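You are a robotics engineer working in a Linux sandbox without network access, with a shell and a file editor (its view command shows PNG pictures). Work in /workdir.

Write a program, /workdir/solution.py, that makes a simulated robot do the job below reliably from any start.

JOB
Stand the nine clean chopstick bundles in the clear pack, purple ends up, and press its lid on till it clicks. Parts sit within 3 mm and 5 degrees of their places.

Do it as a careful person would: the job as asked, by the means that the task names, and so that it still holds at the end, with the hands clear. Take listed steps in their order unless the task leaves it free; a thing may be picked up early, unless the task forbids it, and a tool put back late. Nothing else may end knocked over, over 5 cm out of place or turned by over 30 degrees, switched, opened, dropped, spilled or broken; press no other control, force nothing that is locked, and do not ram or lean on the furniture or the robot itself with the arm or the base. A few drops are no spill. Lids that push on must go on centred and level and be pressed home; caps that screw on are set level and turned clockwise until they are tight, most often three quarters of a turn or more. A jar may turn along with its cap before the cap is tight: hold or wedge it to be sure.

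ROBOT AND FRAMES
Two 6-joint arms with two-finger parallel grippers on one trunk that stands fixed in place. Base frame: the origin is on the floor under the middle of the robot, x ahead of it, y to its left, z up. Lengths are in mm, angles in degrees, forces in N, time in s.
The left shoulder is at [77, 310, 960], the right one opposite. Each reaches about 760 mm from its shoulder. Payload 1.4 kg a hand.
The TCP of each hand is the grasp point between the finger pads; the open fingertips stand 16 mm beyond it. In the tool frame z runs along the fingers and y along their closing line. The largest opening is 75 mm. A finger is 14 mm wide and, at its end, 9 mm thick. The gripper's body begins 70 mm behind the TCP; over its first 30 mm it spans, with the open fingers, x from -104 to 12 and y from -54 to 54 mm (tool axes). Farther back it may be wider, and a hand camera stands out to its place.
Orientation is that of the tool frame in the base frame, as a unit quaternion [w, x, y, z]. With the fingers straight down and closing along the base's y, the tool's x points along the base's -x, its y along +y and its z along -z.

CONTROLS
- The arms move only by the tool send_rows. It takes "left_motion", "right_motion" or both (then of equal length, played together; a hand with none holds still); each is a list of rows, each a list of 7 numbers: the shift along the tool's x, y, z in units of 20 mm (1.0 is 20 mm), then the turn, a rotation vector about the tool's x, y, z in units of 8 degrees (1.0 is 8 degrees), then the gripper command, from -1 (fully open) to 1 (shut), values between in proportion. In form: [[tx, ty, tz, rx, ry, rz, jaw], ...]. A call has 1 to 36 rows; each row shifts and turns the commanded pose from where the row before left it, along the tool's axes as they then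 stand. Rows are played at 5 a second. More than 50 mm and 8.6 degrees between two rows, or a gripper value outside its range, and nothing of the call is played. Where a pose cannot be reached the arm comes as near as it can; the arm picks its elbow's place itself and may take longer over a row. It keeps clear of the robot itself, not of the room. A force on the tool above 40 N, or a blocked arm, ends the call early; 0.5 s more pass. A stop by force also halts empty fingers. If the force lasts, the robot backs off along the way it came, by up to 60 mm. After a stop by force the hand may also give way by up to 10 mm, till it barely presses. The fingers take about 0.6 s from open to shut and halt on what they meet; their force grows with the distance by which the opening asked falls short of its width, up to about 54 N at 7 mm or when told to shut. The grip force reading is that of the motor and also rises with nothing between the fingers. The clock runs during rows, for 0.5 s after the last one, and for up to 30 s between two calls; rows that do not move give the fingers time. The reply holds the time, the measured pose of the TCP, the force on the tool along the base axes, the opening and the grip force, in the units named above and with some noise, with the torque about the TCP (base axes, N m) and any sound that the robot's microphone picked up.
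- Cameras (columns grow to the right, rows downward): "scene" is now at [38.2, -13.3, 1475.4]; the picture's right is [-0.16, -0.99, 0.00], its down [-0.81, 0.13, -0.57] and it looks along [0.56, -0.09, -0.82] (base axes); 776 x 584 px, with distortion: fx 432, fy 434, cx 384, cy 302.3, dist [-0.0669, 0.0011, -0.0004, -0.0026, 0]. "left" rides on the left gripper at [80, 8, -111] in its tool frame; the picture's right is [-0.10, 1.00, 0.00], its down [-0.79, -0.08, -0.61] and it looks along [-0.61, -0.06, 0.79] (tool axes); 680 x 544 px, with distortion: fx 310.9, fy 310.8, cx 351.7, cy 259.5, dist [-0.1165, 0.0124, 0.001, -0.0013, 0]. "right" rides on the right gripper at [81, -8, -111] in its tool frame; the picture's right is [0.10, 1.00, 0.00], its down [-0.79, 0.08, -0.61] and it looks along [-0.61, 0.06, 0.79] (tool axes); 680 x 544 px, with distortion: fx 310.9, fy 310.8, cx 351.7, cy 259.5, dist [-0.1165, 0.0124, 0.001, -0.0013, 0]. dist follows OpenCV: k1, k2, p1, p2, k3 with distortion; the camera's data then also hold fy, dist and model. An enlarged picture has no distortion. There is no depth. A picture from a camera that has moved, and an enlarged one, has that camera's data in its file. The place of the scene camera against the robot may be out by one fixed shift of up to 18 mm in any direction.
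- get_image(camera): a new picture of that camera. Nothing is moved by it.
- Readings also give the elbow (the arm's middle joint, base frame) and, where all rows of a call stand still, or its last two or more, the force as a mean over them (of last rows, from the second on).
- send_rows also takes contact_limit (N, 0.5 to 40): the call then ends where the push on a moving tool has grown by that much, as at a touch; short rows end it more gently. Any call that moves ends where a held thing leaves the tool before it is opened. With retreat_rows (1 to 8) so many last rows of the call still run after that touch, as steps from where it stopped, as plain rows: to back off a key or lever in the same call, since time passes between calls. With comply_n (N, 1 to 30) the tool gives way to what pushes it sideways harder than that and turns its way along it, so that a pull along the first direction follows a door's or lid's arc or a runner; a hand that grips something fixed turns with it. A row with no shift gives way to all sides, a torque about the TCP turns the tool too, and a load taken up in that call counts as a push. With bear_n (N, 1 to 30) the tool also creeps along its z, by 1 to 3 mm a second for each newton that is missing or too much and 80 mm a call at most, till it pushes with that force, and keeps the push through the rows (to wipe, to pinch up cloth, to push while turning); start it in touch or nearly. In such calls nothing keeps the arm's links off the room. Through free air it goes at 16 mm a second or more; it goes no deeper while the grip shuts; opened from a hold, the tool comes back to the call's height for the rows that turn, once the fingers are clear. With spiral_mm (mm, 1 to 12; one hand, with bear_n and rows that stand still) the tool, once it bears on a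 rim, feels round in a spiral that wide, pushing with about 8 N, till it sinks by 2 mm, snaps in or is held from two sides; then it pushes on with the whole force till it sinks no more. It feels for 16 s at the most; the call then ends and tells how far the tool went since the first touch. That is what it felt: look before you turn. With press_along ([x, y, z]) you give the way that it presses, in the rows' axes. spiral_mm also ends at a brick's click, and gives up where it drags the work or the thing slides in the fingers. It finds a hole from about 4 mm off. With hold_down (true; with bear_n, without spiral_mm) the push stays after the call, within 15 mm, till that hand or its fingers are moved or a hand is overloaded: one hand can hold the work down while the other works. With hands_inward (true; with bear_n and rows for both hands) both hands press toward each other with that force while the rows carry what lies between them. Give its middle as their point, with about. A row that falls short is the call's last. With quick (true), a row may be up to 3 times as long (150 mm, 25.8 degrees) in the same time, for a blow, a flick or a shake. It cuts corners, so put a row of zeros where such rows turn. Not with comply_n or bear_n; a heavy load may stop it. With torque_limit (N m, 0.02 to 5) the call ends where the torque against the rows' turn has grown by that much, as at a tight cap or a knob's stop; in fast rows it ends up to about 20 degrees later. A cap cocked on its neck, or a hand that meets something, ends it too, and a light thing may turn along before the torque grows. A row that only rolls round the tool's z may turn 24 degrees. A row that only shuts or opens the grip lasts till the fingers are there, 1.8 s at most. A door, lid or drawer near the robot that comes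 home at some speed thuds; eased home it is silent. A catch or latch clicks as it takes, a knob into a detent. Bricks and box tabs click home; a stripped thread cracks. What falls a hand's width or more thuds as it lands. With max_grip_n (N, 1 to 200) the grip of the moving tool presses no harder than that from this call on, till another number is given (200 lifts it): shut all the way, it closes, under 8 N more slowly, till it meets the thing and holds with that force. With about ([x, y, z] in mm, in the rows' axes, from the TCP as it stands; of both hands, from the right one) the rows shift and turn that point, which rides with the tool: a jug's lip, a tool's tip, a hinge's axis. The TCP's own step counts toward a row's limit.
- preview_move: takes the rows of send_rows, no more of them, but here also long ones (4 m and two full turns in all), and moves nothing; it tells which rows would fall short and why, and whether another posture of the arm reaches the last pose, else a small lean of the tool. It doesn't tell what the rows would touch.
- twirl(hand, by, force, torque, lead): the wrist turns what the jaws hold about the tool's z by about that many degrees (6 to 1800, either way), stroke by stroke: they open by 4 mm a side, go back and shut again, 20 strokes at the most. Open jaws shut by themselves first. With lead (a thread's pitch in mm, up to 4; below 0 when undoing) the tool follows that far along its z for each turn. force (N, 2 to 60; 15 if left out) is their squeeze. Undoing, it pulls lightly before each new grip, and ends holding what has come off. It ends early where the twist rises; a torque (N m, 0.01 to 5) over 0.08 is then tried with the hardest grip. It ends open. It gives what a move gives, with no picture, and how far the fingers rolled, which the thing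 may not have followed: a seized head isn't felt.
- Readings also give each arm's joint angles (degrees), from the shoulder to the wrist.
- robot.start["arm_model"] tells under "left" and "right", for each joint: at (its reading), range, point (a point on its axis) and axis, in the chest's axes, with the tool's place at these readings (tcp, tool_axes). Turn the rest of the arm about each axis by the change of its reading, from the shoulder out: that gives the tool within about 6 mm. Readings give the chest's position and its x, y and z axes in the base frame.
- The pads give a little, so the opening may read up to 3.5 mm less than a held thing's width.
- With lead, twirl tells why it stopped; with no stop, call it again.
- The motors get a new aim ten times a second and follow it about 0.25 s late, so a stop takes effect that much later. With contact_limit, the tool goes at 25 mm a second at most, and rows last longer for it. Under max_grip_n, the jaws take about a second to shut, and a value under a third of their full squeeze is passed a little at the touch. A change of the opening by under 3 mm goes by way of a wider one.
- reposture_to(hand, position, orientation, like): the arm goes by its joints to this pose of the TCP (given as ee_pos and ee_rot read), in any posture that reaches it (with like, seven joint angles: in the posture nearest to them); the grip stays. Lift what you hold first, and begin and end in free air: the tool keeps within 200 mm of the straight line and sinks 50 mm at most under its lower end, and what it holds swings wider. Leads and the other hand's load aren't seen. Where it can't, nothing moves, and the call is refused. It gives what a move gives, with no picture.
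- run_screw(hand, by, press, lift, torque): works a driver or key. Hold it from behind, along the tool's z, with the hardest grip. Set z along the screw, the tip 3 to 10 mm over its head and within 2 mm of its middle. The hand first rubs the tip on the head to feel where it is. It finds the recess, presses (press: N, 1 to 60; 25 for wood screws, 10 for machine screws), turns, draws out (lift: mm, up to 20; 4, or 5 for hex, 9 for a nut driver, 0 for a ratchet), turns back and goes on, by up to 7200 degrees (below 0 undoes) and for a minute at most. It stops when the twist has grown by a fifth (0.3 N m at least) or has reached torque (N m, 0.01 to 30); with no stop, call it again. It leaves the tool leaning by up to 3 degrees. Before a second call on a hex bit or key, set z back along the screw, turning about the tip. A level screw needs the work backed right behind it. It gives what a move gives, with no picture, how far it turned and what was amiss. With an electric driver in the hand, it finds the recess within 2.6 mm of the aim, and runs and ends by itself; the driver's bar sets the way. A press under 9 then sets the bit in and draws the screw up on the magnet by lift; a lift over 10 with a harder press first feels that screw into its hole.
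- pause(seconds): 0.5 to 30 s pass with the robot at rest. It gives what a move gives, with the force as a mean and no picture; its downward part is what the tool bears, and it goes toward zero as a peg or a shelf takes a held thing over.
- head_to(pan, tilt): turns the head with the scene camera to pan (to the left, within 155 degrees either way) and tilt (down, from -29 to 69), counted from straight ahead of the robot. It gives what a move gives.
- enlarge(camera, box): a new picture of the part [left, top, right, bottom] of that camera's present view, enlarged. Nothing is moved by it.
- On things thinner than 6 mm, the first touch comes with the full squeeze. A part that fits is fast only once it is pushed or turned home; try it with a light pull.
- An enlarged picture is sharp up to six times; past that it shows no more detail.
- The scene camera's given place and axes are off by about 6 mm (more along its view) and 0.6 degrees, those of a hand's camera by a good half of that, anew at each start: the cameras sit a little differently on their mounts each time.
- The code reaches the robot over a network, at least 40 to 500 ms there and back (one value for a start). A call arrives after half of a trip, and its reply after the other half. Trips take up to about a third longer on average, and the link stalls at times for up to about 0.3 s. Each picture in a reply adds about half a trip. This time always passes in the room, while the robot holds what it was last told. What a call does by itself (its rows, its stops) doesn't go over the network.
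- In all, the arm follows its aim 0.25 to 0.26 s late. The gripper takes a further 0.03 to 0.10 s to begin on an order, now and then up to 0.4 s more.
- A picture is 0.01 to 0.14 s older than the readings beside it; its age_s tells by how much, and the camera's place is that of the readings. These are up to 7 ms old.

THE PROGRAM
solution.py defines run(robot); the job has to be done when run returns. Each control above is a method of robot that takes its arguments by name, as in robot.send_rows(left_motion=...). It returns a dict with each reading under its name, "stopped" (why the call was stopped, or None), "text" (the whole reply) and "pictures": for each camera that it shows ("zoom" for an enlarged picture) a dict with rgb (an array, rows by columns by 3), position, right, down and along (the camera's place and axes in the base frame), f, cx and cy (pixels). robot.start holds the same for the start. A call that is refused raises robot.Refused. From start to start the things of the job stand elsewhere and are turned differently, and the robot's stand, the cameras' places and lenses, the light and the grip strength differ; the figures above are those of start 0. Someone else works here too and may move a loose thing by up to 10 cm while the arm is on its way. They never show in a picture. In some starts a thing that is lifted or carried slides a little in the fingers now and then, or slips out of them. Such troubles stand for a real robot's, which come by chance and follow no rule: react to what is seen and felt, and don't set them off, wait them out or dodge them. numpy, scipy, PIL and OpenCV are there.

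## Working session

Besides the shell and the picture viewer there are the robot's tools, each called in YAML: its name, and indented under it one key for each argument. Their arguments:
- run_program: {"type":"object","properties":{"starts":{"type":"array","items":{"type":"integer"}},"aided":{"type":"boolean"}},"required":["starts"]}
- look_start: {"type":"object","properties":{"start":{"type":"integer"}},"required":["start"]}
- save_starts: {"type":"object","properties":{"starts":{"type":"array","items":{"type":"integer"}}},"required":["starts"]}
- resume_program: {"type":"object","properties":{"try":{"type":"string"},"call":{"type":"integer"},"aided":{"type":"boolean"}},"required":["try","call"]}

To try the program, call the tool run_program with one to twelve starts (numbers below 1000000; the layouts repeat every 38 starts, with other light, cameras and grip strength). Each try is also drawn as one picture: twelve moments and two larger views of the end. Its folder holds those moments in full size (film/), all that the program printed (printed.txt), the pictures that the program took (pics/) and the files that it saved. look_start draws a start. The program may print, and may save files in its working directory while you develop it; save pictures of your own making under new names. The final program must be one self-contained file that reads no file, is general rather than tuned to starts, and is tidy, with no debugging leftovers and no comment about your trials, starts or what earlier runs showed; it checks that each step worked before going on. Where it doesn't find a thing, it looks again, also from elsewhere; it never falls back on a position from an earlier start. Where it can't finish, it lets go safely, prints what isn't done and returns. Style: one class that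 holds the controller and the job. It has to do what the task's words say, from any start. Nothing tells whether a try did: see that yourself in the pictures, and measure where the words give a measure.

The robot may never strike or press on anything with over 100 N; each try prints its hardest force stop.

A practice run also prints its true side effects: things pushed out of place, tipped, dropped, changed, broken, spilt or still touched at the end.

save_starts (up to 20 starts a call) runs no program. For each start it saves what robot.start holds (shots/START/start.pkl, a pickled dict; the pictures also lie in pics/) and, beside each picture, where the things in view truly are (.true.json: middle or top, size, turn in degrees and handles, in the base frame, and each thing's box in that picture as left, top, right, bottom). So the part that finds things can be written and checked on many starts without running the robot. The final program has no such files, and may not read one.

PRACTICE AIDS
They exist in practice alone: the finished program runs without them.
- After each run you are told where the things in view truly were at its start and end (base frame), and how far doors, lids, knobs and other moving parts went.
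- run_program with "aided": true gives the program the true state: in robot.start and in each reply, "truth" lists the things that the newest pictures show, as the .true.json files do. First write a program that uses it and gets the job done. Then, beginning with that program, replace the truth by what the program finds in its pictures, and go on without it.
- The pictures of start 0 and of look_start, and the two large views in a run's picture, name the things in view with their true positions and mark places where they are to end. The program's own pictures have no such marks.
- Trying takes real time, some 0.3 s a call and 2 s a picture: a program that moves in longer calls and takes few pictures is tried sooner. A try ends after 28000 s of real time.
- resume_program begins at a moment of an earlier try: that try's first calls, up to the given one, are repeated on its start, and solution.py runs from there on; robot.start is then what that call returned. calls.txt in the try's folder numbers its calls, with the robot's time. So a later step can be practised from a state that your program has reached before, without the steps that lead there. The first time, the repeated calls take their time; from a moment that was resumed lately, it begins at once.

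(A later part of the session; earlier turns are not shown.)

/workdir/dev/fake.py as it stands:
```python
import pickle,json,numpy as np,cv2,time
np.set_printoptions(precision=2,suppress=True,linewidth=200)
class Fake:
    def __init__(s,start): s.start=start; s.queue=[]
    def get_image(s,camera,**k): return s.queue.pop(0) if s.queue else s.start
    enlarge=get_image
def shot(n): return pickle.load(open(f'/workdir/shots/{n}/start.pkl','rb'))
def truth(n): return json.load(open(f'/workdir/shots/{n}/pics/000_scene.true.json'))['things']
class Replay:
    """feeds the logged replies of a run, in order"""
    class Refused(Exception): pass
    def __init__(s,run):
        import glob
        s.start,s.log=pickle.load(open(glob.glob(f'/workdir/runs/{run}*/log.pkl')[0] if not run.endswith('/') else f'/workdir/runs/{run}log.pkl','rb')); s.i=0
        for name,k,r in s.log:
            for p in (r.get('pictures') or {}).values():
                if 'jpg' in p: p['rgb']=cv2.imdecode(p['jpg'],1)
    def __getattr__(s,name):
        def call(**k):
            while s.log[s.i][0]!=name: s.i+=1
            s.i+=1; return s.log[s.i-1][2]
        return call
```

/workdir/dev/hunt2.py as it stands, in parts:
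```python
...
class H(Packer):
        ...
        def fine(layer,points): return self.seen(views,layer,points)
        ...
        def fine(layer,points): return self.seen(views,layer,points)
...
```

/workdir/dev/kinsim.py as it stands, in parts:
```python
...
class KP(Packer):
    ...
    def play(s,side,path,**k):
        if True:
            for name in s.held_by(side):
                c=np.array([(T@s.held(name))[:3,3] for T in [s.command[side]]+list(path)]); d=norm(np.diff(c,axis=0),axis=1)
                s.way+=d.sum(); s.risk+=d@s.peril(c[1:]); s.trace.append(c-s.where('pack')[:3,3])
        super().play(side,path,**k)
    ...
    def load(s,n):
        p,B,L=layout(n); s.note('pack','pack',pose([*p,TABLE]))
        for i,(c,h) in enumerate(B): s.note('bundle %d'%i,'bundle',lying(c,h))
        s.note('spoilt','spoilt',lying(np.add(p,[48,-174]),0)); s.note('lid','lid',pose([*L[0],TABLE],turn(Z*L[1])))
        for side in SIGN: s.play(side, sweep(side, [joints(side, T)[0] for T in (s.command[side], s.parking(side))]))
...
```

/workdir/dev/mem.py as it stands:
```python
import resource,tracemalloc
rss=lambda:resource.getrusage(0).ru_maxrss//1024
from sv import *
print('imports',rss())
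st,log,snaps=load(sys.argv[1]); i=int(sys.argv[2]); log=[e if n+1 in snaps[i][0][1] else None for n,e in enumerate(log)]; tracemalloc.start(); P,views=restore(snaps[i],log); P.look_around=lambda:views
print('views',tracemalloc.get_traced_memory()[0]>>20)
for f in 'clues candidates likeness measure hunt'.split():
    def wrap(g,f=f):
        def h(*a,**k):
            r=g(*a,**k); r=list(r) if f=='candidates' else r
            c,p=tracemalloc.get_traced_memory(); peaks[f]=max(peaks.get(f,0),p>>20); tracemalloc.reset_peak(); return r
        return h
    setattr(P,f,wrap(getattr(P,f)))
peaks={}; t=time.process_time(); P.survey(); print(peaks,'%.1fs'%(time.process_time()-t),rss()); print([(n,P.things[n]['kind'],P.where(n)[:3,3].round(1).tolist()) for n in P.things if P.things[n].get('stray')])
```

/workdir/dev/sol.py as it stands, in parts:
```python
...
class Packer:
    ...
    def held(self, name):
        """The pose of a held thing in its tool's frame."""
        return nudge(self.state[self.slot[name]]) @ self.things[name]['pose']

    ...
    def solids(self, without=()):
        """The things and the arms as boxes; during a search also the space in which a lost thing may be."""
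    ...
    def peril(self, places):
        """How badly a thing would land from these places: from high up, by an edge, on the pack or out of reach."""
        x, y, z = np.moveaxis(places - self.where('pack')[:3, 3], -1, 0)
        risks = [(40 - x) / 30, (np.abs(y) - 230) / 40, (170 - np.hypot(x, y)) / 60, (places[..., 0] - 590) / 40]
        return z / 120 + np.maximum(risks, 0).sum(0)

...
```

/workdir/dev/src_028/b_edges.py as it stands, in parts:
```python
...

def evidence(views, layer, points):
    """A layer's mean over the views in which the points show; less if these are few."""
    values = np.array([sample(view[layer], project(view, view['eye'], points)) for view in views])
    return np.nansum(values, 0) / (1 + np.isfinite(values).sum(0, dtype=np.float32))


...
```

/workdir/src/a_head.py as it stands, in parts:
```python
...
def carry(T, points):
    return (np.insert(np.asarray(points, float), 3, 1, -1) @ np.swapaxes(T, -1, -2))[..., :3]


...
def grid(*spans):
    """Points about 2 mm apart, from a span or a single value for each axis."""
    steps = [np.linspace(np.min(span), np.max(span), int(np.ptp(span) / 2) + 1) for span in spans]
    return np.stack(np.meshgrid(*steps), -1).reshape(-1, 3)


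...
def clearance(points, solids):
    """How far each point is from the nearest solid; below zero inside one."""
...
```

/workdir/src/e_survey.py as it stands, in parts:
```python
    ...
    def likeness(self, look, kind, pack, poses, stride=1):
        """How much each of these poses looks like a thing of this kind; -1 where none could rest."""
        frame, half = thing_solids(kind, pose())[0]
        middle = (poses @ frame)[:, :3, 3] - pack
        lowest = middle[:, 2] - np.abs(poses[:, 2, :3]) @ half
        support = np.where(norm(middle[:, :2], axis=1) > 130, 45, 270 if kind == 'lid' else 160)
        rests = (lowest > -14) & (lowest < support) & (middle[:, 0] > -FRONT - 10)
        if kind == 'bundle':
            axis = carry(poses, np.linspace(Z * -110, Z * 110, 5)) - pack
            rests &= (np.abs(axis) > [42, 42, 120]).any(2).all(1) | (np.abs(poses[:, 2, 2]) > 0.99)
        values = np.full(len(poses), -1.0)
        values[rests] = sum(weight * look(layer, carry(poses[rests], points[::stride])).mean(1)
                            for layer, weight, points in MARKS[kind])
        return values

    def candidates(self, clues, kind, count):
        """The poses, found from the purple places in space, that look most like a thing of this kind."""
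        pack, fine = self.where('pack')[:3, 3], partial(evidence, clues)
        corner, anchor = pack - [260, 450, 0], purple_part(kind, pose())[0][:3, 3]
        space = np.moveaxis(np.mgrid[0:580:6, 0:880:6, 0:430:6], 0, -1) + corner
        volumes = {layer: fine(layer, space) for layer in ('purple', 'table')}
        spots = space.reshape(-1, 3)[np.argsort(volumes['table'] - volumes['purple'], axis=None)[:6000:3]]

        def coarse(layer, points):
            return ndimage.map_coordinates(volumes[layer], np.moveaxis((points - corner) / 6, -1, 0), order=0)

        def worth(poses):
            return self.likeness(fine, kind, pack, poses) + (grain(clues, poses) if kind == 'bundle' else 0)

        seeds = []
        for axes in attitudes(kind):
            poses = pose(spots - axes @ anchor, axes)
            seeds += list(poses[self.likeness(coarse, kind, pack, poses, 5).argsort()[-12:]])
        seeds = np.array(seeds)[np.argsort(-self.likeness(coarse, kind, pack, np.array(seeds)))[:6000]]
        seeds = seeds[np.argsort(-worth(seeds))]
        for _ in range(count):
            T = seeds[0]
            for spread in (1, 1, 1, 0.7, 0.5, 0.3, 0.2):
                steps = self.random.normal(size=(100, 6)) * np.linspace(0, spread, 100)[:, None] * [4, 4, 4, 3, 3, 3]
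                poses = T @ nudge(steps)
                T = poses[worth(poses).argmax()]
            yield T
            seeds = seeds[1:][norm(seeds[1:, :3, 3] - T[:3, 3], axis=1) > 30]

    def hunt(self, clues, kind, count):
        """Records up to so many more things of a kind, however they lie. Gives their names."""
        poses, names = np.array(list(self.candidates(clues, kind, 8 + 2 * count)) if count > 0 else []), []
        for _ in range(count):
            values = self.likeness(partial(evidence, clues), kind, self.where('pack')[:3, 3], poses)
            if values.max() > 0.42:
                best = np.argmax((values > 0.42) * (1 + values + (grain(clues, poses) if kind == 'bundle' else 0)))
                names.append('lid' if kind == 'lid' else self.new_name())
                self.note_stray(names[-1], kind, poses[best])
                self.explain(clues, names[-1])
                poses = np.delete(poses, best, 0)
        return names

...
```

```bash
cd /workdir; export OMP_NUM_THREADS=1 OPENBLAS_NUM_THREADS=1; cp -r src dev/src_030; cd dev; python3 mem.py 030_start131 2; cd ..
python3 - <<'E'
import re
def sub(f,a,b):
    s=open(f).read(); assert s.count(a)==1,(f,a,s.count(a)); open(f,'w').write(s.replace(a,b))
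sub('src/b_edges.py' if 'def evidence' in open('src/b_edges.py').read() else 'src/a_head.py','''def evidence(views, layer, points):''','''def piecewise(function, items, size):
    """A function's values for many items, worked out for so many at a time to spare memory."""
    return np.concatenate([function(items[first:first + size]) for first in range(0, len(items), size)])


def evidence(views, layer, points):''')
sub('src/e_survey.py',"volumes = {layer: fine(layer, space) for layer in ('purple', 'table')}","volumes = {layer: piecewise(partial(fine, layer), space, 3) for layer in ('purple', 'table')}")
sub('src/e_survey.py','''        seeds = np.array(seeds)[np.argsort(-self.likeness(coarse, kind, pack, np.array(seeds)))[:6000]]
        seeds = seeds[np.argsort(-worth(seeds))]
''','''        seeds = np.array(seeds)
        for judge in (partial(self.likeness, coarse, kind, pack), worth):
            seeds = seeds[np.argsort(-piecewise(judge, seeds, 400))[:6000]]
''')
sub('src/e_survey.py','''            if values.max() > 0.42:
''','''            if kind == 'bundle':
                axes = carry(poses, grid(0, 0, (-110, 110)))
                values[np.median(clearance(axes, self.solids(without=['pack', 'lid'])), 1) < 0] = -1
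            if values.max() > 0.42:
''')
E
grep -n "def layers" -A12 src/*.py | head -3; dev/mk.sh exp_h; cd dev; python3 mem.py 030_start131 2; python3 - <<'E'
import pickle
s=pickle.load(open('/workdir/runs/030_start131/snaps.pkl','rb')); print([(i,x[0][0],x[1]) for i,x in enumerate(s)])
E
```

```text
imports 94
views 101
{'clues': 162, 'likeness': 314, 'hunt': 153, 'candidates': 187} 32.9s 469
[('lid', 'lid', [674.1, 2.7, 739.6])]
src/a_head.py:244:def layers(rgb):
src/a_head.py-245-    """How bright, dark, purple, red, yellow, warm and wooden each pixel is."""
src/a_head.py-246-    red, green, blue = np.moveaxis(np.log(cv2.GaussianBlur(np.float32(rgb), (0, 0), 0.7) + 12), 2, 0)
imports 94
views 101
{'clues': 162, 'likeness': 200, 'hunt': 155, 'candidates': 187} 34.8s 344
[('lid', 'lid', [674.1, 2.7, 739.6])]
[(0, 'looked', 29), (1, 'surveyed', 29), (2, 'looked', 416), (3, 'surveyed', 416), (4, 'looked', 504), (5, 'surveyed', 504), (6, 'looked', 558), (7, 'surveyed', 558)]
```

```bash
cd /workdir; export OMP_NUM_THREADS=1 OPENBLAS_NUM_THREADS=1; diff -r dev/src_030 src; cd dev; python3 - <<'E'
s=open('kinsim.py').read()
s=s.replace("c=np.array([(T@s.held(name))[:3,3] for T in [s.command[side]]+list(path)]); d=","C=np.array([T@s.held(name) for T in [s.command[side]]+list(path)]); c=C[:,:3,3]; d=").replace("s.peril(c[1:])","s.peril(C[1:])")
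open('kinsim.py','w').write(s)
E
timeout 500 python3 kinsim.py 6 18 20 25 16 3
```

```text
diff -r dev/src_030/a_head.py src/a_head.py
245c245
<     """How bright, dark, purple, red, yellow, warm and wooden each pixel is."""
---
>     """How bright, dark, purple, red, yellow and warm each pixel is."""
253,254c253
<             'warm': np.clip((red - blue) * 2.5, -0.6, 0.5),
<             'wood': np.clip(np.minimum(red - green, green - blue) * 4 - 0.3, 0, 1)}
---
>             'warm': np.clip((red - blue) * 2.5, -0.6, 0.5)}
diff -r dev/src_030/b_edges.py src/b_edges.py
118a119,123
> def piecewise(function, items, size):
>     """A function's values for many items, worked out for so many at a time to spare memory."""
>     return np.concatenate([function(items[first:first + size]) for first in range(0, len(items), size)])
> 
> 
diff -r dev/src_030/d_move.py src/d_move.py
79,82c79,85
<     def peril(self, places):
<         """How badly a thing would land from these places: from high up, by an edge, on the pack or out of reach."""
<         x, y, z = np.moveaxis(places - self.where('pack')[:3, 3], -1, 0)
<         risks = [(40 - x) / 30, (np.abs(y) - 230) / 40, (170 - np.hypot(x, y)) / 60, (places[..., 0] - 590) / 40]
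---
>     def peril(self, poses):
>         """How badly a thing would land from these poses: from high up, over an edge, on the pack or out of reach."""
>         x, y, z = np.moveaxis(poses[..., :3, 3] - self.where('pack')[:3, 3], -1, 0)
>         lean = poses[..., :2, 2] * np.sign(poses[..., 2:3, 2])
>         toppling = HALF_LENGTH * (unit(lean - [0.25, 0]) - lean)[..., 0]
>         risks = [(40 - x) / 50, -(x + toppling + 30) / 30, (np.abs(y) - 230) / 40, (170 - np.hypot(x, y)) / 60,
>                  (poses[..., 0, 3] - 590) / 40]
102,104c105,107
<             places = (tools @ (load + [pose()])[0])[..., :3, 3]
<             steps = norm(np.diff(places, axis=0), axis=2) + norm(np.diff(angles, axis=0), axis=2)
<             costs = np.sum(steps * (1 + self.peril((places[1:] + places[:-1]) / 2)) if load else steps, 0)
---
>             poses = tools @ (load + [pose()])[0]
>             steps = norm(np.diff(poses[..., :3, 3], axis=0), axis=2) + norm(np.diff(angles, axis=0), axis=2)
>             costs = np.sum(steps * (1 + self.peril((poses[1:] + poses[:-1]) / 2)) if load else steps, 0)
diff -r dev/src_030/e_survey.py src/e_survey.py
18a19
>             self.whole['wood'] = np.clip(np.minimum(self.whole['red'], self.whole['yellow']) * 4 - 0.3, 0, 1)
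110,111c111,112
<         space = np.moveaxis(np.mgrid[0:580:6, 0:880:6, 0:430:6], 0, -1) + corner
<         volumes = {layer: fine(layer, space) for layer in ('purple', 'table')}
---
>         space = 6 * np.moveaxis(np.indices((97, 147, 72), np.float32), 0, -1) + np.float32(corner)
>         volumes = {layer: piecewise(partial(fine, layer), space, 3) for layer in ('purple', 'table')}
124,125c125,127
<         seeds = np.array(seeds)[np.argsort(-self.likeness(coarse, kind, pack, np.array(seeds)))[:6000]]
<         seeds = seeds[np.argsort(-worth(seeds))]
---
>         seeds = np.array(seeds)
>         for judge in (partial(self.likeness, coarse, kind, pack), worth):
>             seeds = seeds[np.argsort(-piecewise(judge, seeds, 400))[:6000]]
139a142,144
>             if kind == 'bundle':
>                 axes = carry(poses, grid(0, 0, (-110, 110)))
>                 values[np.median(clearance(axes, self.solids(without=['pack', 'lid'])), 1) < 0] = -1
diff -r dev/src_030/f_pick.py src/f_pick.py
128c128
<             return np.minimum(np.min(margins, 0), 15) - self.peril(T[:, :3, 3]) - way / 100
---
>             return np.minimum(np.min(margins, 0), 15) - self.peril(T) - way / 100
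198a199
>         values -= np.maximum(carry(self.where('pack'), X * 30)[0] - (poses @ grip)[:, 0, 3], 0) / 4
diff -r dev/src_030/g_fill.py src/g_fill.py
54c54,55
<         beside = np.array([cell[0] - 6, 92 * SIGN[side], PACK_RIM + 26])
---
>         beside = np.array([PITCH - 6, 92 * SIGN[side], PACK_RIM + 26])
>         abreast = beside + X * (cell[0] - PITCH)
60a62,63
>             if self.foot(name)[0] > abreast[0] + 20:
>                 self.straight(side, self.upright(name, abreast, 8), 15)
73c76
<             self.straight(side, self.upright(name, beside, 8), 12)
---
>             self.straight(side, self.upright(name, abreast, 8), 12)
18 (435, -100) left 8 looks 9 l20++ r0+ l0++ l0++ r0+ l0++ r0+ l0++ r0+ low 5 rows 2524 326 104s way 8.7 risk 36.3 []
6 (385, 50) right 8 looks 9 l-19+ l0+ r0++ l0+ r0++ l0+ r0++ l0+ l-99+ low 5 rows 2371 313 123s way 8.9 risk 38.1 []
20 (435.0, -100) left 8 looks 9 l-20++ l0++ r-39+ r0+ l0++ r0+ l0++ r0+ r0+ low 4 rows 2415 318 53s way 9.0 risk 36.4 []
25 (435.0, -150) left 5 looks 9 r-59+ r0+ r0+ r0+ r0+ l0++ r0+ l0++ r0+ low 4 rows 2308 304 56s way 8.7 risk 37.3 []
16 (335, -50) left 8 looks 9 r0+ r0+ l0++ l0++ r0+ l0++ r0+ l0++ r0+ low 5 rows 2577 319 67s way 9.2 risk 35.9 []
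3 (485, 0) left 8 looks 9 l0++ r0+ l0++ r0+ l0++ l0++ r0+ r0+ l0++ low 5 rows 2548 325 96s way 9.9 risk 43.1 []
```

run_program:
  starts: [158,170,172,177,184,165,186,155,157,160,163,164]

```text
start 158: the program ran to its end; ended at 1050 s after 485 calls; force stops 0; side effects: none; picture: runs/031_start158/film.png
truly, at the start (base frame, mm): chopstick bundle middle [445.0, 174.0, 752.0], turned -92.0 degrees; chopstick bundle middle [435.0, 222.0, 752.0], turned -91.0 degrees; chopstick bundle middle [465.0, 272.0, 752.0], turned -93.0 degrees; chopstick bundle middle [418.0, 327.0, 752.0], turned -89.0 degrees; chopstick bundle middle [472.0, 386.0, 752.0], turned -85.0 degrees; chopstick bundle middle [387.0, -46.0, 752.0], turned -88.0 degrees; chopstick bundle middle [475.0, -175.0, 752.0], turned -88.0 degrees; chopstick bundle middle [532.0, -231.0, 752.0], turned -90.0 degrees; chopstick bundle middle [547.0, -301.0, 752.0], turned -95.0 degrees; clear lid middle [601.0, 39.0, 822.0], turned -58.0 degrees; clear pack middle [385.0, 50.0, 818.0], turned -90.0 degrees; yellow chopstick rest middle [320.0, -405.0, 748.0], turned 5.0 degrees; blue chopstick rest middle [320.0, -475.0, 748.0], turned -6.0 degrees; red chopstick middle [500.0, -417.0, 758.0], turned 0.0 degrees; black chopstick middle [500.0, -445.0, 758.0], turned 0.0 degrees; green chopstick middle [500.0, -389.0, 758.0], turned 0.0 degrees
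truly, at the end (base frame, mm): chopstick bundle middle [417.0, 79.0, 872.0], turned -90.0 degrees; chopstick bundle middle [417.0, 48.0, 872.0], turned 90.0 degrees; chopstick bundle middle [387.0, 80.0, 872.0], turned -90.0 degrees; chopstick bundle middle [387.0, 19.0, 872.0], turned 90.0 degrees; chopstick bundle middle [354.0, 49.0, 872.0], turned -90.0 degrees; chopstick bundle middle [354.0, 19.0, 872.0], turned -90.0 degrees; chopstick bundle middle [416.0, 18.0, 872.0], turned -90.0 degrees; chopstick bundle middle [385.0, 48.0, 872.0], turned -90.0 degrees; chopstick bundle middle [354.0, 82.0, 872.0], turned -90.0 degrees; clear lid middle [386.0, 49.0, 949.0], turned -90.0 degrees; blue chopstick rest middle [320.0, -475.0, 748.0], turned -6.0 degrees; yellow chopstick rest middle [320.0, -405.0, 748.0], turned 5.0 degrees; scrap tray middle [335.0, 645.0, 752.0], turned -90.0 degrees; thumb nut middle [460.0, 525.0, 747.0], turned -90.0 degrees; thumb nut middle [460.0, 575.0, 747.0], turned -90.0 degrees; yellow chopstick middle [500.0, -473.0, 758.0], turned 0.0 degrees
[485] Done: nine bundles stand in the pack and the lid has clicked home.

start 170: the program ran to its end; ended at 1051 s after 515 calls; force stops 0; side effects: none; picture: runs/031_start170/film.png
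truly, at the start (base frame, mm): chopstick bundle middle [521.0, 12.0, 752.0], turned -91.0 degrees; chopstick bundle middle [498.0, 73.0, 752.0], turned -86.0 degrees; chopstick bundle middle [474.0, 126.0, 752.0], turned -90.0 degrees; chopstick bundle middle [464.0, 181.0, 752.0], turned -95.0 degrees; chopstick bundle middle [484.0, 238.0, 752.0], turned -91.0 degrees; chopstick bundle middle [475.0, -211.0, 752.0], turned -82.0 degrees; chopstick bundle middle [464.0, -330.0, 752.0], turned -91.0 degrees; chopstick bundle middle [455.0, -384.0, 752.0], turned -92.0 degrees; chopstick bundle middle [531.0, -465.0, 752.0], turned -105.0 degrees; clear lid middle [599.0, -84.0, 822.0], turned 163.0 degrees; scrap tray middle [385.0, 495.0, 752.0], turned -90.0 degrees; yellow chopstick rest middle [370.0, -555.0, 748.0], turned 5.0 degrees; blue chopstick rest middle [370.0, -625.0, 748.0], turned -6.0 degrees; thumb nut middle [510.0, 425.0, 747.0], turned -90.0 degrees; thumb nut middle [510.0, 375.0, 747.0], turned -90.0 degrees; element cover middle [470.0, 550.0, 747.0], turned -90.0 degrees
truly, at the end (base frame, mm): chopstick bundle middle [465.0, -129.0, 872.0], turned -90.0 degrees; chopstick bundle middle [465.0, -67.0, 872.0], turned -90.0 degrees; chopstick bundle middle [434.0, -130.0, 872.0], turned 90.0 degrees; chopstick bundle middle [433.0, -69.0, 872.0], turned -90.0 degrees; chopstick bundle middle [402.0, -100.0, 872.0], turned 90.0 degrees; chopstick bundle middle [465.0, -99.0, 872.0], turned -90.0 degrees; chopstick bundle middle [436.0, -100.0, 872.0], turned 90.0 degrees; chopstick bundle middle [403.0, -132.0, 872.0], turned -90.0 degrees; chopstick bundle middle [405.0, -69.0, 872.0], turned 90.0 degrees; clear lid middle [435.0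, -99.0, 949.0], turned 90.0 degrees; scrap tray middle [385.0, 495.0, 752.0], turned -90.0 degrees; yellow chopstick rest middle [370.0, -555.0, 748.0], turned 5.0 degrees; blue chopstick rest middle [370.0, -625.0, 748.0], turned -6.0 degrees; element cover middle [470.0, 550.0, 747.0], turned -90.0 degrees; thumb nut middle [510.0, 425.0, 747.0], turned -90.0 degrees; thumb nut middle [510.0, 375.0, 747.0], turned -90.0 degrees
[515] Done: nine bundles stand in the pack and the lid has clicked home.

start 172: the program ran to its end; ended at 1439 s after 607 calls; force stops 0; side effects: rest yellow was pushed out of place; bundle spoilt was pushed out of place; rest blue was pushed out of place; picture: runs/031_start172/film.png
truly, at the start (base frame, mm): chopstick bundle middle [552.0, 8.0, 752.0], turned -86.0 degrees; chopstick bundle middle [472.0, 78.0, 752.0], turned -91.0 degrees; chopstick bundle middle [441.0, 138.0, 752.0], turned -90.0 degrees; chopstick bundle middle [495.0, 184.0, 752.0], turned -91.0 degrees; chopstick bundle middle [520.0, 236.0, 752.0], turned -87.0 degrees; chopstick bundle middle [476.0, -228.0, 752.0], turned -89.0 degrees; chopstick bundle middle [584.0, -331.0, 752.0], turned -91.0 degrees; chopstick bundle middle [482.0, -383.0, 752.0], turned -90.0 degrees; chopstick bundle middle [459.0, -472.0, 752.0], turned -91.0 degrees; clear lid middle [694.0, -112.0, 822.0], turned 90.0 degrees; scrap tray middle [385.0, 495.0, 752.0], turned -90.0 degrees; yellow chopstick rest middle [370.0, -555.0, 748.0], turned 5.0 degrees; blue chopstick rest middle [370.0, -625.0, 748.0], turned -6.0 degrees; thumb nut middle [510.0, 425.0, 747.0], turned -90.0 degrees; thumb nut middle [510.0, 375.0, 747.0], turned -90.0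 degrees; element cover middle [470.0, 550.0, 747.0], turned -90.0 degrees
truly, at the end (base frame, mm): chopstick bundle middle [465.0, -131.0, 872.0], turned -90.0 degrees; chopstick bundle middle [464.0, -101.0, 872.0], turned -90.0 degrees; chopstick bundle middle [464.0, -70.0, 872.0], turned -90.0 degrees; chopstick bundle middle [432.0, -100.0, 872.0], turned -90.0 degrees; chopstick bundle middle [403.0, -101.0, 872.0], turned 90.0 degrees; chopstick bundle middle [401.0, -70.0, 872.0], turned -90.0 degrees; chopstick bundle middle [432.0, -130.0, 872.0], turned -90.0 degrees; chopstick bundle middle [432.0, -70.0, 872.0], turned -90.0 degrees; chopstick bundle middle [401.0, -132.0, 872.0], turned 90.0 degrees; clear lid middle [434.0, -100.0, 949.0], turned -91.0 degrees; spoilt bundle middle [354.0, -472.0, 752.0], turned 164.0 degrees; scrap tray middle [385.0, 495.0, 752.0], turned -90.0 degrees; yellow chopstick rest middle [329.0, -605.0, 748.0], turned -7.0 degrees; blue chopstick rest middle [370.0, -645.0, 748.0], turned 45.0 degrees; element cover middle [470.0, 550.0, 747.0], turned -90.0 degrees; thumb nut middle [510.0, 425.0, 747.0], turned -90.0 degrees
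[262] Setback: the bundle slipped out of the fingers.
[360] Setback: the bundle slipped out of the fingers.
[607] Done: nine bundles stand in the pack and the lid has clicked home.

start 177: the program ran to its end; ended at 1365 s after 596 calls; force stops 0; side effects: none; picture: runs/031_start177/film.png
truly, at the start (base frame, mm): chopstick bundle middle [498.0, -40.0, 752.0], turned -87.0 degrees; chopstick bundle middle [448.0, 20.0, 752.0], turned -90.0 degrees; chopstick bundle middle [490.0, 74.0, 752.0], turned -95.0 degrees; chopstick bundle middle [486.0, 142.0, 752.0], turned -90.0 degrees; chopstick bundle middle [481.0, 197.0, 752.0], turned -88.0 degrees; chopstick bundle middle [470.0, -267.0, 752.0], turned -87.0 degrees; chopstick bundle middle [464.0, -381.0, 752.0], turned -91.0 degrees; chopstick bundle middle [527.0, -434.0, 752.0], turned -91.0 degrees; chopstick bundle middle [522.0, -526.0, 752.0], turned -80.0 degrees; clear lid middle [624.0, -160.0, 822.0], turned -106.0 degrees; clear pack middle [435.0, -150.0, 818.0], turned -90.0 degrees; spoilt bundle middle [483.0, -324.0, 752.0], turned -89.0 degrees; scrap tray middle [385.0, 445.0, 752.0], turned -90.0 degrees; thumb nut middle [510.0, 325.0, 747.0], turned -90.0 degrees; thumb nut middle [510.0, 375.0, 747.0], turned -90.0 degrees; cover clip middle [570.0, 325.0, 749.0], turned -90.0 degrees
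truly, at the end (base frame, mm): chopstick bundle middle [467.0, -181.0, 872.0], turned -90.0 degrees; chopstick bundle middle [466.0, -117.0, 872.0], turned -90.0 degrees; chopstick bundle middle [438.0, -179.0, 872.0], turned -90.0 degrees; chopstick bundle middle [437.0, -119.0, 872.0], turned -90.0 degrees; chopstick bundle middle [404.0, -148.0, 872.0], turned 90.0 degrees; chopstick bundle middle [466.0, -149.0, 872.0], turned -90.0 degrees; chopstick bundle middle [435.0, -150.0, 872.0], turned 90.0 degrees; chopstick bundle middle [403.0, -179.0, 872.0], turned -90.0 degrees; chopstick bundle middle [404.0, -118.0, 872.0], turned 89.0 degrees; clear lid middle [436.0, -149.0, 949.0], turned -90.0 degrees; scrap tray middle [385.0, 445.0, 752.0], turned -90.0 degrees; yellow chopstick rest middle [370.0, -605.0, 748.0], turned 5.0 degrees; element cover middle [470.0, 500.0, 747.0], turned -90.0 degrees; blue chopstick rest middle [370.0, -675.0, 748.0], turned -6.0 degrees; thumb nut middle [510.0, 375.0, 747.0], turned -90.0 degrees; spoilt bundle middle [483.0, -324.0, 752.0], turned -89.0 degrees
[129] Setback: the bundle slipped out of the fingers.
[377] Setback: the bundle is not where it was.
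[499] Setback: the lid slipped out of the fingers.
[596] Done: nine bundles stand in the pack and the lid has clicked home.

start 184: the program ran to its end; ended at 1139 s after 529 calls; force stops 0; side effects: none; picture: runs/031_start184/film.png
truly, at the start (base frame, mm): chopstick bundle middle [592.0, 164.0, 752.0], turned -87.0 degrees; chopstick bundle middle [557.0, 216.0, 752.0], turned -91.0 degrees; chopstick bundle middle [483.0, 281.0, 752.0], turned -88.0 degrees; chopstick bundle middle [507.0, 336.0, 752.0], turned -87.0 degrees; chopstick bundle middle [500.0, 393.0, 752.0], turned -88.0 degrees; chopstick bundle middle [561.0, -50.0, 752.0], turned -81.0 degrees; chopstick bundle middle [514.0, -173.0, 752.0], turned -90.0 degrees; chopstick bundle middle [561.0, -229.0, 752.0], turned -90.0 degrees; chopstick bundle middle [515.0, -310.0, 752.0], turned -74.0 degrees; clear lid middle [662.0, 59.0, 822.0], turned -97.0 degrees; blue chopstick rest middle [420.0, -475.0, 748.0], turned -6.0 degrees; yellow chopstick rest middle [420.0, -405.0, 748.0], turned 5.0 degrees; scrap tray middle [435.0, 645.0, 752.0], turned -90.0 degrees; thumb nut middle [560.0, 525.0, 747.0], turned -90.0 degrees; thumb nut middle [560.0, 575.0, 747.0], turned -90.0 degrees; black chopstick middle [600.0, -445.0, 758.0], turned 0.0 degrees
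truly, at the end (base frame, mm): chopstick bundle middle [456.0, 21.0, 872.0], turned -90.0 degrees; chopstick bundle middle [517.0, 50.0, 872.0], turned -90.0 degrees; chopstick bundle middle [484.0, 52.0, 872.0], turned -90.0 degrees; chopstick bundle middle [487.0, 19.0, 872.0], turned 90.0 degrees; chopstick bundle middle [454.0, 50.0, 872.0], turned -90.0 degrees; chopstick bundle middle [517.0, 82.0, 872.0], turned -90.0 degrees; chopstick bundle middle [518.0, 19.0, 872.0], turned -90.0 degrees; chopstick bundle middle [487.0, 83.0, 872.0], turned -90.0 degrees; chopstick bundle middle [453.0, 81.0, 872.0], turned -90.0 degrees; clear lid middle [486.0, 51.0, 949.0], turned -90.0 degrees; blue chopstick rest middle [420.0, -475.0, 748.0], turned -6.0 degrees; yellow chopstick rest middle [420.0, -405.0, 748.0], turned 5.0 degrees; scrap tray middle [435.0, 645.0, 752.0], turned -90.0 degrees; thumb nut middle [560.0, 525.0, 747.0], turned -90.0 degrees; bamboo case middle [505.0, -715.0, 753.0], turned -90.0 degrees; thumb nut middle [560.0, 575.0, 747.0], turned -90.0 degrees
[529] Done: nine bundles stand in the pack and the lid has clicked home.

start 165: the program ran to its end; ended at 1369 s after 594 calls; force stops 0; side effects: none; picture: runs/031_start165/film.png
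truly, at the start (base frame, mm): chopstick bundle middle [558.0, 14.0, 752.0], turned -84.0 degrees; chopstick bundle middle [535.0, 72.0, 752.0], turned -91.0 degrees; chopstick bundle middle [503.0, 134.0, 752.0], turned -91.0 degrees; chopstick bundle middle [551.0, 186.0, 752.0], turned -87.0 degrees; chopstick bundle middle [536.0, 241.0, 752.0], turned -90.0 degrees; chopstick bundle middle [526.0, -203.0, 752.0], turned -88.0 degrees; chopstick bundle middle [556.0, -325.0, 752.0], turned -90.0 degrees; chopstick bundle middle [585.0, -391.0, 752.0], turned -91.0 degrees; chopstick bundle middle [513.0, -468.0, 752.0], turned -83.0 degrees; clear lid middle [651.0, -88.0, 822.0], turned -89.0 degrees; scrap tray middle [435.0, 495.0, 752.0], turned -90.0 degrees; yellow chopstick rest middle [420.0, -555.0, 748.0], turned 5.0 degrees; blue chopstick rest middle [420.0, -625.0, 748.0], turned -6.0 degrees; element cover middle [520.0, 550.0, 747.0], turned -90.0 degrees; thumb nut middle [560.0, 425.0, 747.0], turned -90.0 degrees; thumb nut middle [560.0, 375.0, 747.0], turned -90.0 degrees
truly, at the end (base frame, mm): chopstick bundle middle [454.0, -70.0, 872.0], turned -90.0 degrees; chopstick bundle middle [516.0, -99.0, 872.0], turned -90.0 degrees; chopstick bundle middle [516.0, -67.0, 872.0], turned 90.0 degrees; chopstick bundle middle [486.0, -99.0, 872.0], turned -90.0 degrees; chopstick bundle middle [484.0, -68.0, 872.0], turned -90.0 degrees; chopstick bundle middle [516.0, -130.0, 872.0], turned -90.0 degrees; chopstick bundle middle [485.0, -131.0, 872.0], turned -90.0 degrees; chopstick bundle middle [453.0, -129.0, 872.0], turned -90.0 degrees; chopstick bundle middle [453.0, -98.0, 872.0], turned -90.0 degrees; clear lid middle [485.0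, -99.0, 949.0], turned -91.0 degrees; yellow chopstick rest middle [420.0, -555.0, 748.0], turned 5.0 degrees; scrap tray middle [435.0, 495.0, 752.0], turned -90.0 degrees; blue chopstick rest middle [420.0, -625.0, 748.0], turned -6.0 degrees; element cover middle [520.0, 550.0, 747.0], turned -90.0 degrees; thumb nut middle [560.0, 425.0, 747.0], turned -90.0 degrees; thumb nut middle [560.0, 375.0, 747.0], turned -90.0 degrees
[594] Done: nine bundles stand in the pack and the lid has clicked home.

start 186: the program ran to its end; ended at 1220 s after 523 calls; force stops 0; side effects: none; picture: runs/031_start186/film.png
truly, at the start (base frame, mm): chopstick bundle middle [475.0, 2.0, 752.0], turned -90.0 degrees; chopstick bundle middle [477.0, 55.0, 752.0], turned -93.0 degrees; chopstick bundle middle [475.0, 138.0, 752.0], turned -90.0 degrees; chopstick bundle middle [383.0, 190.0, 752.0], turned -93.0 degrees; chopstick bundle middle [424.0, 242.0, 752.0], turned -89.0 degrees; chopstick bundle middle [498.0, -215.0, 752.0], turned -93.0 degrees; chopstick bundle middle [385.0, -338.0, 752.0], turned -90.0 degrees; chopstick bundle middle [421.0, -380.0, 752.0], turned -90.0 degrees; chopstick bundle middle [499.0, -448.0, 752.0], turned -83.0 degrees; clear lid middle [550.0, -118.0, 822.0], turned 96.0 degrees; clear pack middle [385.0, -100.0, 818.0], turned -90.0 degrees; scrap tray middle [335.0, 495.0, 752.0], turned -90.0 degrees; spoilt bundle middle [433.0, -274.0, 752.0], turned -89.0 degrees; thumb nut middle [460.0, 425.0, 747.0], turned -90.0 degrees; thumb nut middle [460.0, 375.0, 747.0], turned -90.0 degrees; element cover middle [420.0, 550.0, 747.0], turned -90.0 degrees
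truly, at the end (base frame, mm): chopstick bundle middle [416.0, -130.0, 872.0], turned 89.0 degrees; chopstick bundle middle [415.0, -100.0, 872.0], turned -90.0 degrees; chopstick bundle middle [418.0, -68.0, 872.0], turned -89.0 degrees; chopstick bundle middle [385.0, -129.0, 872.0], turned 89.0 degrees; chopstick bundle middle [354.0, -129.0, 872.0], turned 89.0 degrees; chopstick bundle middle [354.0, -70.0, 872.0], turned -91.0 degrees; chopstick bundle middle [384.0, -69.0, 872.0], turned 89.0 degrees; chopstick bundle middle [385.0, -98.0, 872.0], turned -91.0 degrees; chopstick bundle middle [356.0, -99.0, 872.0], turned 89.0 degrees; clear lid middle [385.0, -100.0, 949.0], turned 89.0 degrees; scrap tray middle [335.0, 495.0, 752.0], turned -90.0 degrees; yellow chopstick rest middle [320.0, -555.0, 748.0], turned 5.0 degrees; blue chopstick rest middle [320.0, -625.0, 748.0], turned -6.0 degrees; element cover middle [420.0, 550.0, 747.0], turned -90.0 degrees; thumb nut middle [460.0, 425.0, 747.0], turned -90.0 degrees; thumb nut middle [460.0, 375.0, 747.0], turned -90.0 degrees
[523] Done: nine bundles stand in the pack and the lid has clicked home.

start 155: the program ran to its end; ended at 2628 s after 924 calls; force stops 0; side effects: none; picture: runs/031_start155/film.png
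truly, at the start (base frame, mm): chopstick bundle middle [508.0, 106.0, 752.0], turned -88.0 degrees; chopstick bundle middle [557.0, 165.0, 752.0], turned -95.0 degrees; chopstick bundle middle [502.0, 228.0, 752.0], turned -92.0 degrees; chopstick bundle middle [554.0, 279.0, 752.0], turned -91.0 degrees; chopstick bundle middle [517.0, 333.0, 752.0], turned -95.0 degrees; chopstick bundle middle [532.0, -124.0, 752.0], turned -93.0 degrees; chopstick bundle middle [528.0, -227.0, 752.0], turned -93.0 degrees; chopstick bundle middle [566.0, -285.0, 752.0], turned -94.0 degrees; chopstick bundle middle [490.0, -370.0, 752.0], turned -75.0 degrees; clear lid middle [656.0, 8.0, 822.0], turned -98.0 degrees; yellow chopstick rest middle [420.0, -455.0, 748.0], turned 5.0 degrees; blue chopstick rest middle [420.0, -525.0, 748.0], turned -6.0 degrees; scrap tray middle [435.0, 595.0, 752.0], turned -90.0 degrees; thumb nut middle [560.0, 475.0, 747.0], turned -90.0 degrees; thumb nut middle [560.0, 525.0, 747.0], turned -90.0 degrees; element cover middle [520.0, 650.0, 747.0], turned -90.0 degrees
truly, at the end (base frame, mm): chopstick bundle middle [452.0, -31.0, 872.0], turned -89.0 degrees; chopstick bundle middle [516.0, -31.0, 872.0], turned -90.0 degrees; chopstick bundle middle [484.0, 31.0, 872.0], turned -90.0 degrees; chopstick bundle middle [485.0, -30.0, 872.0], turned 90.0 degrees; chopstick bundle middle [455.0, 1.0, 872.0], turned -90.0 degrees; chopstick bundle middle [516.0, 32.0, 872.0], turned 90.0 degrees; chopstick bundle middle [515.0, 0.0, 872.0], turned -90.0 degrees; chopstick bundle middle [486.0, -1.0, 872.0], turned -91.0 degrees; chopstick bundle middle [453.0, 31.0, 872.0], turned -89.0 degrees; clear lid middle [485.0, 0.0, 950.0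], turned -89.0 degrees; yellow chopstick rest middle [420.0, -455.0, 748.0], turned 5.0 degrees; blue chopstick rest middle [420.0, -525.0, 748.0], turned -6.0 degrees; scrap tray middle [435.0, 595.0, 752.0], turned -90.0 degrees; thumb nut middle [560.0, 475.0, 747.0], turned -90.0 degrees; thumb nut middle [560.0, 525.0, 747.0], turned -90.0 degrees; element cover middle [520.0, 650.0, 747.0], turned -90.0 degrees
[80] Setback: the bundle is not where it was.
[166] Setback: the bundle slipped out of the fingers.
[634] Setback: no hand reaches over the lid.
[660] Setback: no hand reaches over the lid.
[686] Setback: no hand reaches over the lid.
[712] Setback: no hand reaches over the lid.
[738] Setback: no hand reaches over the lid.
[764] Setback: no hand reaches over the lid.
[790] Setback: no hand reaches over the lid.
[816] Setback: no hand reaches over the lid.
[842] Setback: no hand reaches over the lid.
[868] Setback: no hand reaches over the lid.
[894] Setback: no hand reaches over the lid.
[920] Setback: no hand reaches over the lid.
[924] Not done: 9 of nine bundles stand in the pack, and the lid is not home.

start 157: the program ran to its end; ended at 1289 s after 558 calls; force stops 0; side effects: none; picture: runs/031_start157/film.png
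truly, at the start (base frame, mm): chopstick bundle middle [518.0, 13.0, 752.0], turned -85.0 degrees; chopstick bundle middle [467.0, 76.0, 752.0], turned -89.0 degrees; chopstick bundle middle [474.0, 126.0, 752.0], turned -90.0 degrees; chopstick bundle middle [493.0, 186.0, 752.0], turned -92.0 degrees; chopstick bundle middle [474.0, 242.0, 752.0], turned -89.0 degrees; chopstick bundle middle [468.0, -224.0, 752.0], turned -88.0 degrees; chopstick bundle middle [513.0, -338.0, 752.0], turned -90.0 degrees; chopstick bundle middle [467.0, -385.0, 752.0], turned -92.0 degrees; chopstick bundle middle [505.0, -450.0, 752.0], turned -90.0 degrees; clear lid middle [658.0, -124.0, 822.0], turned 83.0 degrees; clear pack middle [435.0, -100.0, 818.0], turned -90.0 degrees; scrap tray middle [385.0, 495.0, 752.0], turned -90.0 degrees; spoilt bundle middle [483.0, -274.0, 752.0], turned -89.0 degrees; thumb nut middle [510.0, 425.0, 747.0], turned -90.0 degrees; element cover middle [470.0, 550.0, 747.0], turned -90.0 degrees; thumb nut middle [510.0, 375.0, 747.0], turned -90.0 degrees
truly, at the end (base frame, mm): chopstick bundle middle [465.0, -132.0, 872.0], turned 90.0 degrees; chopstick bundle middle [465.0, -69.0, 872.0], turned -90.0 degrees; chopstick bundle middle [432.0, -132.0, 872.0], turned 90.0 degrees; chopstick bundle middle [433.0, -101.0, 872.0], turned -90.0 degrees; chopstick bundle middle [401.0, -101.0, 872.0], turned 90.0 degrees; chopstick bundle middle [464.0, -101.0, 872.0], turned -90.0 degrees; chopstick bundle middle [434.0, -71.0, 872.0], turned 90.0 degrees; chopstick bundle middle [401.0, -131.0, 872.0], turned -90.0 degrees; chopstick bundle middle [401.0, -70.0, 872.0], turned 90.0 degrees; clear lid middle [434.0, -101.0, 949.0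], turned 89.0 degrees; scrap tray middle [385.0, 495.0, 752.0], turned -90.0 degrees; yellow chopstick rest middle [370.0, -555.0, 748.0], turned 5.0 degrees; blue chopstick rest middle [370.0, -625.0, 748.0], turned -6.0 degrees; element cover middle [470.0, 550.0, 747.0], turned -90.0 degrees; thumb nut middle [510.0, 425.0, 747.0], turned -90.0 degrees; thumb nut middle [510.0, 375.0, 747.0], turned -90.0 degrees
[283] Setback: the bundle is not where it was.
[558] Done: nine bundles stand in the pack and the lid has clicked home.

start 160: the program ran to its end; ended at 1691 s after 643 calls; force stops 0; side effects: none; picture: runs/031_start160/film.png
truly, at the start (base frame, mm): chopstick bundle middle [411.0, 18.0, 752.0], turned -94.0 degrees; chopstick bundle middle [394.0, 79.0, 752.0], turned -89.0 degrees; chopstick bundle middle [374.0, 132.0, 752.0], turned -92.0 degrees; chopstick bundle middle [401.0, 186.0, 752.0], turned -94.0 degrees; chopstick bundle middle [370.0, 244.0, 752.0], turned -90.0 degrees; chopstick bundle middle [445.0, -199.0, 752.0], turned -86.0 degrees; chopstick bundle middle [394.0, -329.0, 752.0], turned -89.0 degrees; chopstick bundle middle [369.0, -383.0, 752.0], turned -89.0 degrees; chopstick bundle middle [395.0, -464.0, 752.0], turned -86.0 degrees; clear lid middle [506.0, -81.0, 822.0], turned -101.0 degrees; spoilt bundle middle [383.0, -274.0, 752.0], turned -89.0 degrees; clear pack middle [335.0, -100.0, 818.0], turned -90.0 degrees; thumb nut middle [410.0, 375.0, 747.0], turned -90.0 degrees; thumb nut middle [410.0, 425.0, 747.0], turned -90.0 degrees; cover clip middle [470.0, 375.0, 749.0], turned -90.0 degrees; scrap tray middle [285.0, 495.0, 752.0], turned -90.0 degrees
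truly, at the end (base frame, mm): chopstick bundle middle [365.0, -129.0, 872.0], turned -90.0 degrees; chopstick bundle middle [366.0, -99.0, 872.0], turned -90.0 degrees; chopstick bundle middle [365.0, -69.0, 872.0], turned -90.0 degrees; chopstick bundle middle [335.0, -100.0, 872.0], turned 90.0 degrees; chopstick bundle middle [304.0, -131.0, 872.0], turned 90.0 degrees; chopstick bundle middle [303.0, -67.0, 872.0], turned -90.0 degrees; chopstick bundle middle [336.0, -130.0, 872.0], turned 90.0 degrees; chopstick bundle middle [334.0, -68.0, 872.0], turned -90.0 degrees; chopstick bundle middle [303.0, -98.0, 872.0], turned 90.0 degrees; clear lid middle [336.0, -99.0, 949.0], turned -90.0 degrees; scrap tray middle [285.0, 495.0, 752.0], turned -90.0 degrees; yellow chopstick rest middle [270.0, -555.0, 748.0], turned 5.0 degrees; element cover middle [370.0, 550.0, 747.0], turned -90.0 degrees; blue chopstick rest middle [270.0, -625.0, 748.0], turned -6.0 degrees; thumb nut middle [410.0, 425.0, 747.0], turned -90.0 degrees; thumb nut middle [410.0, 375.0, 747.0], turned -90.0 degrees
[74] Setback: the bundle is not where it was.
[359] Setback: the bundle slipped out of the fingers.
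[389] Setback: the bundle is not where it was.
[419] Setback: the bundle is not where it was.
[643] Done: nine bundles stand in the pack and the lid has clicked home.

start 163: the program ran to its end; ended at 1074 s after 509 calls; force stops 0; side effects: none; picture: runs/031_start163/film.png
truly, at the start (base frame, mm): chopstick bundle middle [486.0, 55.0, 752.0], turned -86.0 degrees; chopstick bundle middle [462.0, 119.0, 752.0], turned -93.0 degrees; chopstick bundle middle [485.0, 185.0, 752.0], turned -89.0 degrees; chopstick bundle middle [483.0, 236.0, 752.0], turned -91.0 degrees; chopstick bundle middle [509.0, 285.0, 752.0], turned -89.0 degrees; chopstick bundle middle [477.0, -166.0, 752.0], turned -86.0 degrees; chopstick bundle middle [495.0, -279.0, 752.0], turned -89.0 degrees; chopstick bundle middle [509.0, -334.0, 752.0], turned -91.0 degrees; chopstick bundle middle [489.0, -436.0, 752.0], turned -95.0 degrees; clear lid middle [636.0, -58.0, 822.0], turned 164.0 degrees; yellow chopstick rest middle [370.0, -505.0, 748.0], turned 5.0 degrees; scrap tray middle [385.0, 545.0, 752.0], turned -90.0 degrees; blue chopstick rest middle [370.0, -575.0, 748.0], turned -6.0 degrees; thumb nut middle [510.0, 425.0, 747.0], turned -90.0 degrees; thumb nut middle [510.0, 475.0, 747.0], turned -90.0 degrees; element cover middle [470.0, 600.0, 747.0], turned -90.0 degrees
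truly, at the end (base frame, mm): chopstick bundle middle [404.0, -20.0, 872.0], turned -90.0 degrees; chopstick bundle middle [466.0, -51.0, 872.0], turned -90.0 degrees; chopstick bundle middle [465.0, -18.0, 872.0], turned 90.0 degrees; chopstick bundle middle [434.0, -50.0, 872.0], turned -90.0 degrees; chopstick bundle middle [403.0, -81.0, 872.0], turned 90.0 degrees; chopstick bundle middle [467.0, -81.0, 872.0], turned -90.0 degrees; chopstick bundle middle [435.0, -80.0, 872.0], turned -90.0 degrees; chopstick bundle middle [437.0, -20.0, 872.0], turned -90.0 degrees; chopstick bundle middle [404.0, -51.0, 872.0], turned 90.0 degrees; clear lid middle [436.0, -50.0, 949.0], turned 89.0 degrees; yellow chopstick rest middle [370.0, -505.0, 748.0], turned 5.0 degrees; scrap tray middle [385.0, 545.0, 752.0], turned -90.0 degrees; blue chopstick rest middle [370.0, -575.0, 748.0], turned -6.0 degrees; element cover middle [470.0, 600.0, 747.0], turned -90.0 degrees; thumb nut middle [510.0, 475.0, 747.0], turned -90.0 degrees; thumb nut middle [510.0, 425.0, 747.0], turned -90.0 degrees
[509] Done: nine bundles stand in the pack and the lid has clicked home.

start 164: the program ran to its end; ended at 1068 s after 476 calls; force stops 0; side effects: none; picture: runs/031_start164/film.png
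truly, at the start (base frame, mm): chopstick bundle middle [383.0, -63.0, 752.0], turned -88.0 degrees; chopstick bundle middle [520.0, 9.0, 752.0], turned -101.0 degrees; chopstick bundle middle [424.0, 76.0, 752.0], turned -90.0 degrees; chopstick bundle middle [442.0, 141.0, 752.0], turned -87.0 degrees; chopstick bundle middle [424.0, 192.0, 752.0], turned -89.0 degrees; chopstick bundle middle [418.0, -262.0, 752.0], turned -87.0 degrees; chopstick bundle middle [444.0, -379.0, 752.0], turned -89.0 degrees; chopstick bundle middle [492.0, -434.0, 752.0], turned -92.0 degrees; chopstick bundle middle [390.0, -516.0, 752.0], turned -91.0 degrees; clear lid middle [619.0, -139.0, 822.0], turned -98.0 degrees; clear pack middle [385.0, -150.0, 818.0], turned -90.0 degrees; spoilt bundle middle [433.0, -324.0, 752.0], turned -89.0 degrees; scrap tray middle [335.0, 445.0, 752.0], turned -90.0 degrees; thumb nut middle [460.0, 325.0, 747.0], turned -90.0 degrees; thumb nut middle [460.0, 375.0, 747.0], turned -90.0 degrees; cover clip middle [520.0, 325.0, 749.0], turned -90.0 degrees
truly, at the end (base frame, mm): chopstick bundle middle [354.0, -119.0, 872.0], turned 90.0 degrees; chopstick bundle middle [416.0, -179.0, 872.0], turned -90.0 degrees; chopstick bundle middle [417.0, -119.0, 872.0], turned -90.0 degrees; chopstick bundle middle [384.0, -150.0, 872.0], turned -90.0 degrees; chopstick bundle middle [356.0, -180.0, 872.0], turned 90.0 degrees; chopstick bundle middle [415.0, -150.0, 872.0], turned -90.0 degrees; chopstick bundle middle [387.0, -179.0, 872.0], turned 89.0 degrees; chopstick bundle middle [386.0, -119.0, 872.0], turned -90.0 degrees; chopstick bundle middle [354.0, -148.0, 872.0], turned 90.0 degrees; clear lid middle [386.0, -149.0, 949.0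], turned -91.0 degrees; scrap tray middle [335.0, 445.0, 752.0], turned -90.0 degrees; yellow chopstick rest middle [320.0, -605.0, 748.0], turned 5.0 degrees; element cover middle [420.0, 500.0, 747.0], turned -90.0 degrees; blue chopstick rest middle [320.0, -675.0, 748.0], turned -6.0 degrees; thumb nut middle [460.0, 375.0, 747.0], turned -90.0 degrees; spoilt bundle middle [433.0, -324.0, 752.0], turned -89.0 degrees
[476] Done: nine bundles stand in the pack and the lid has clicked home.
```

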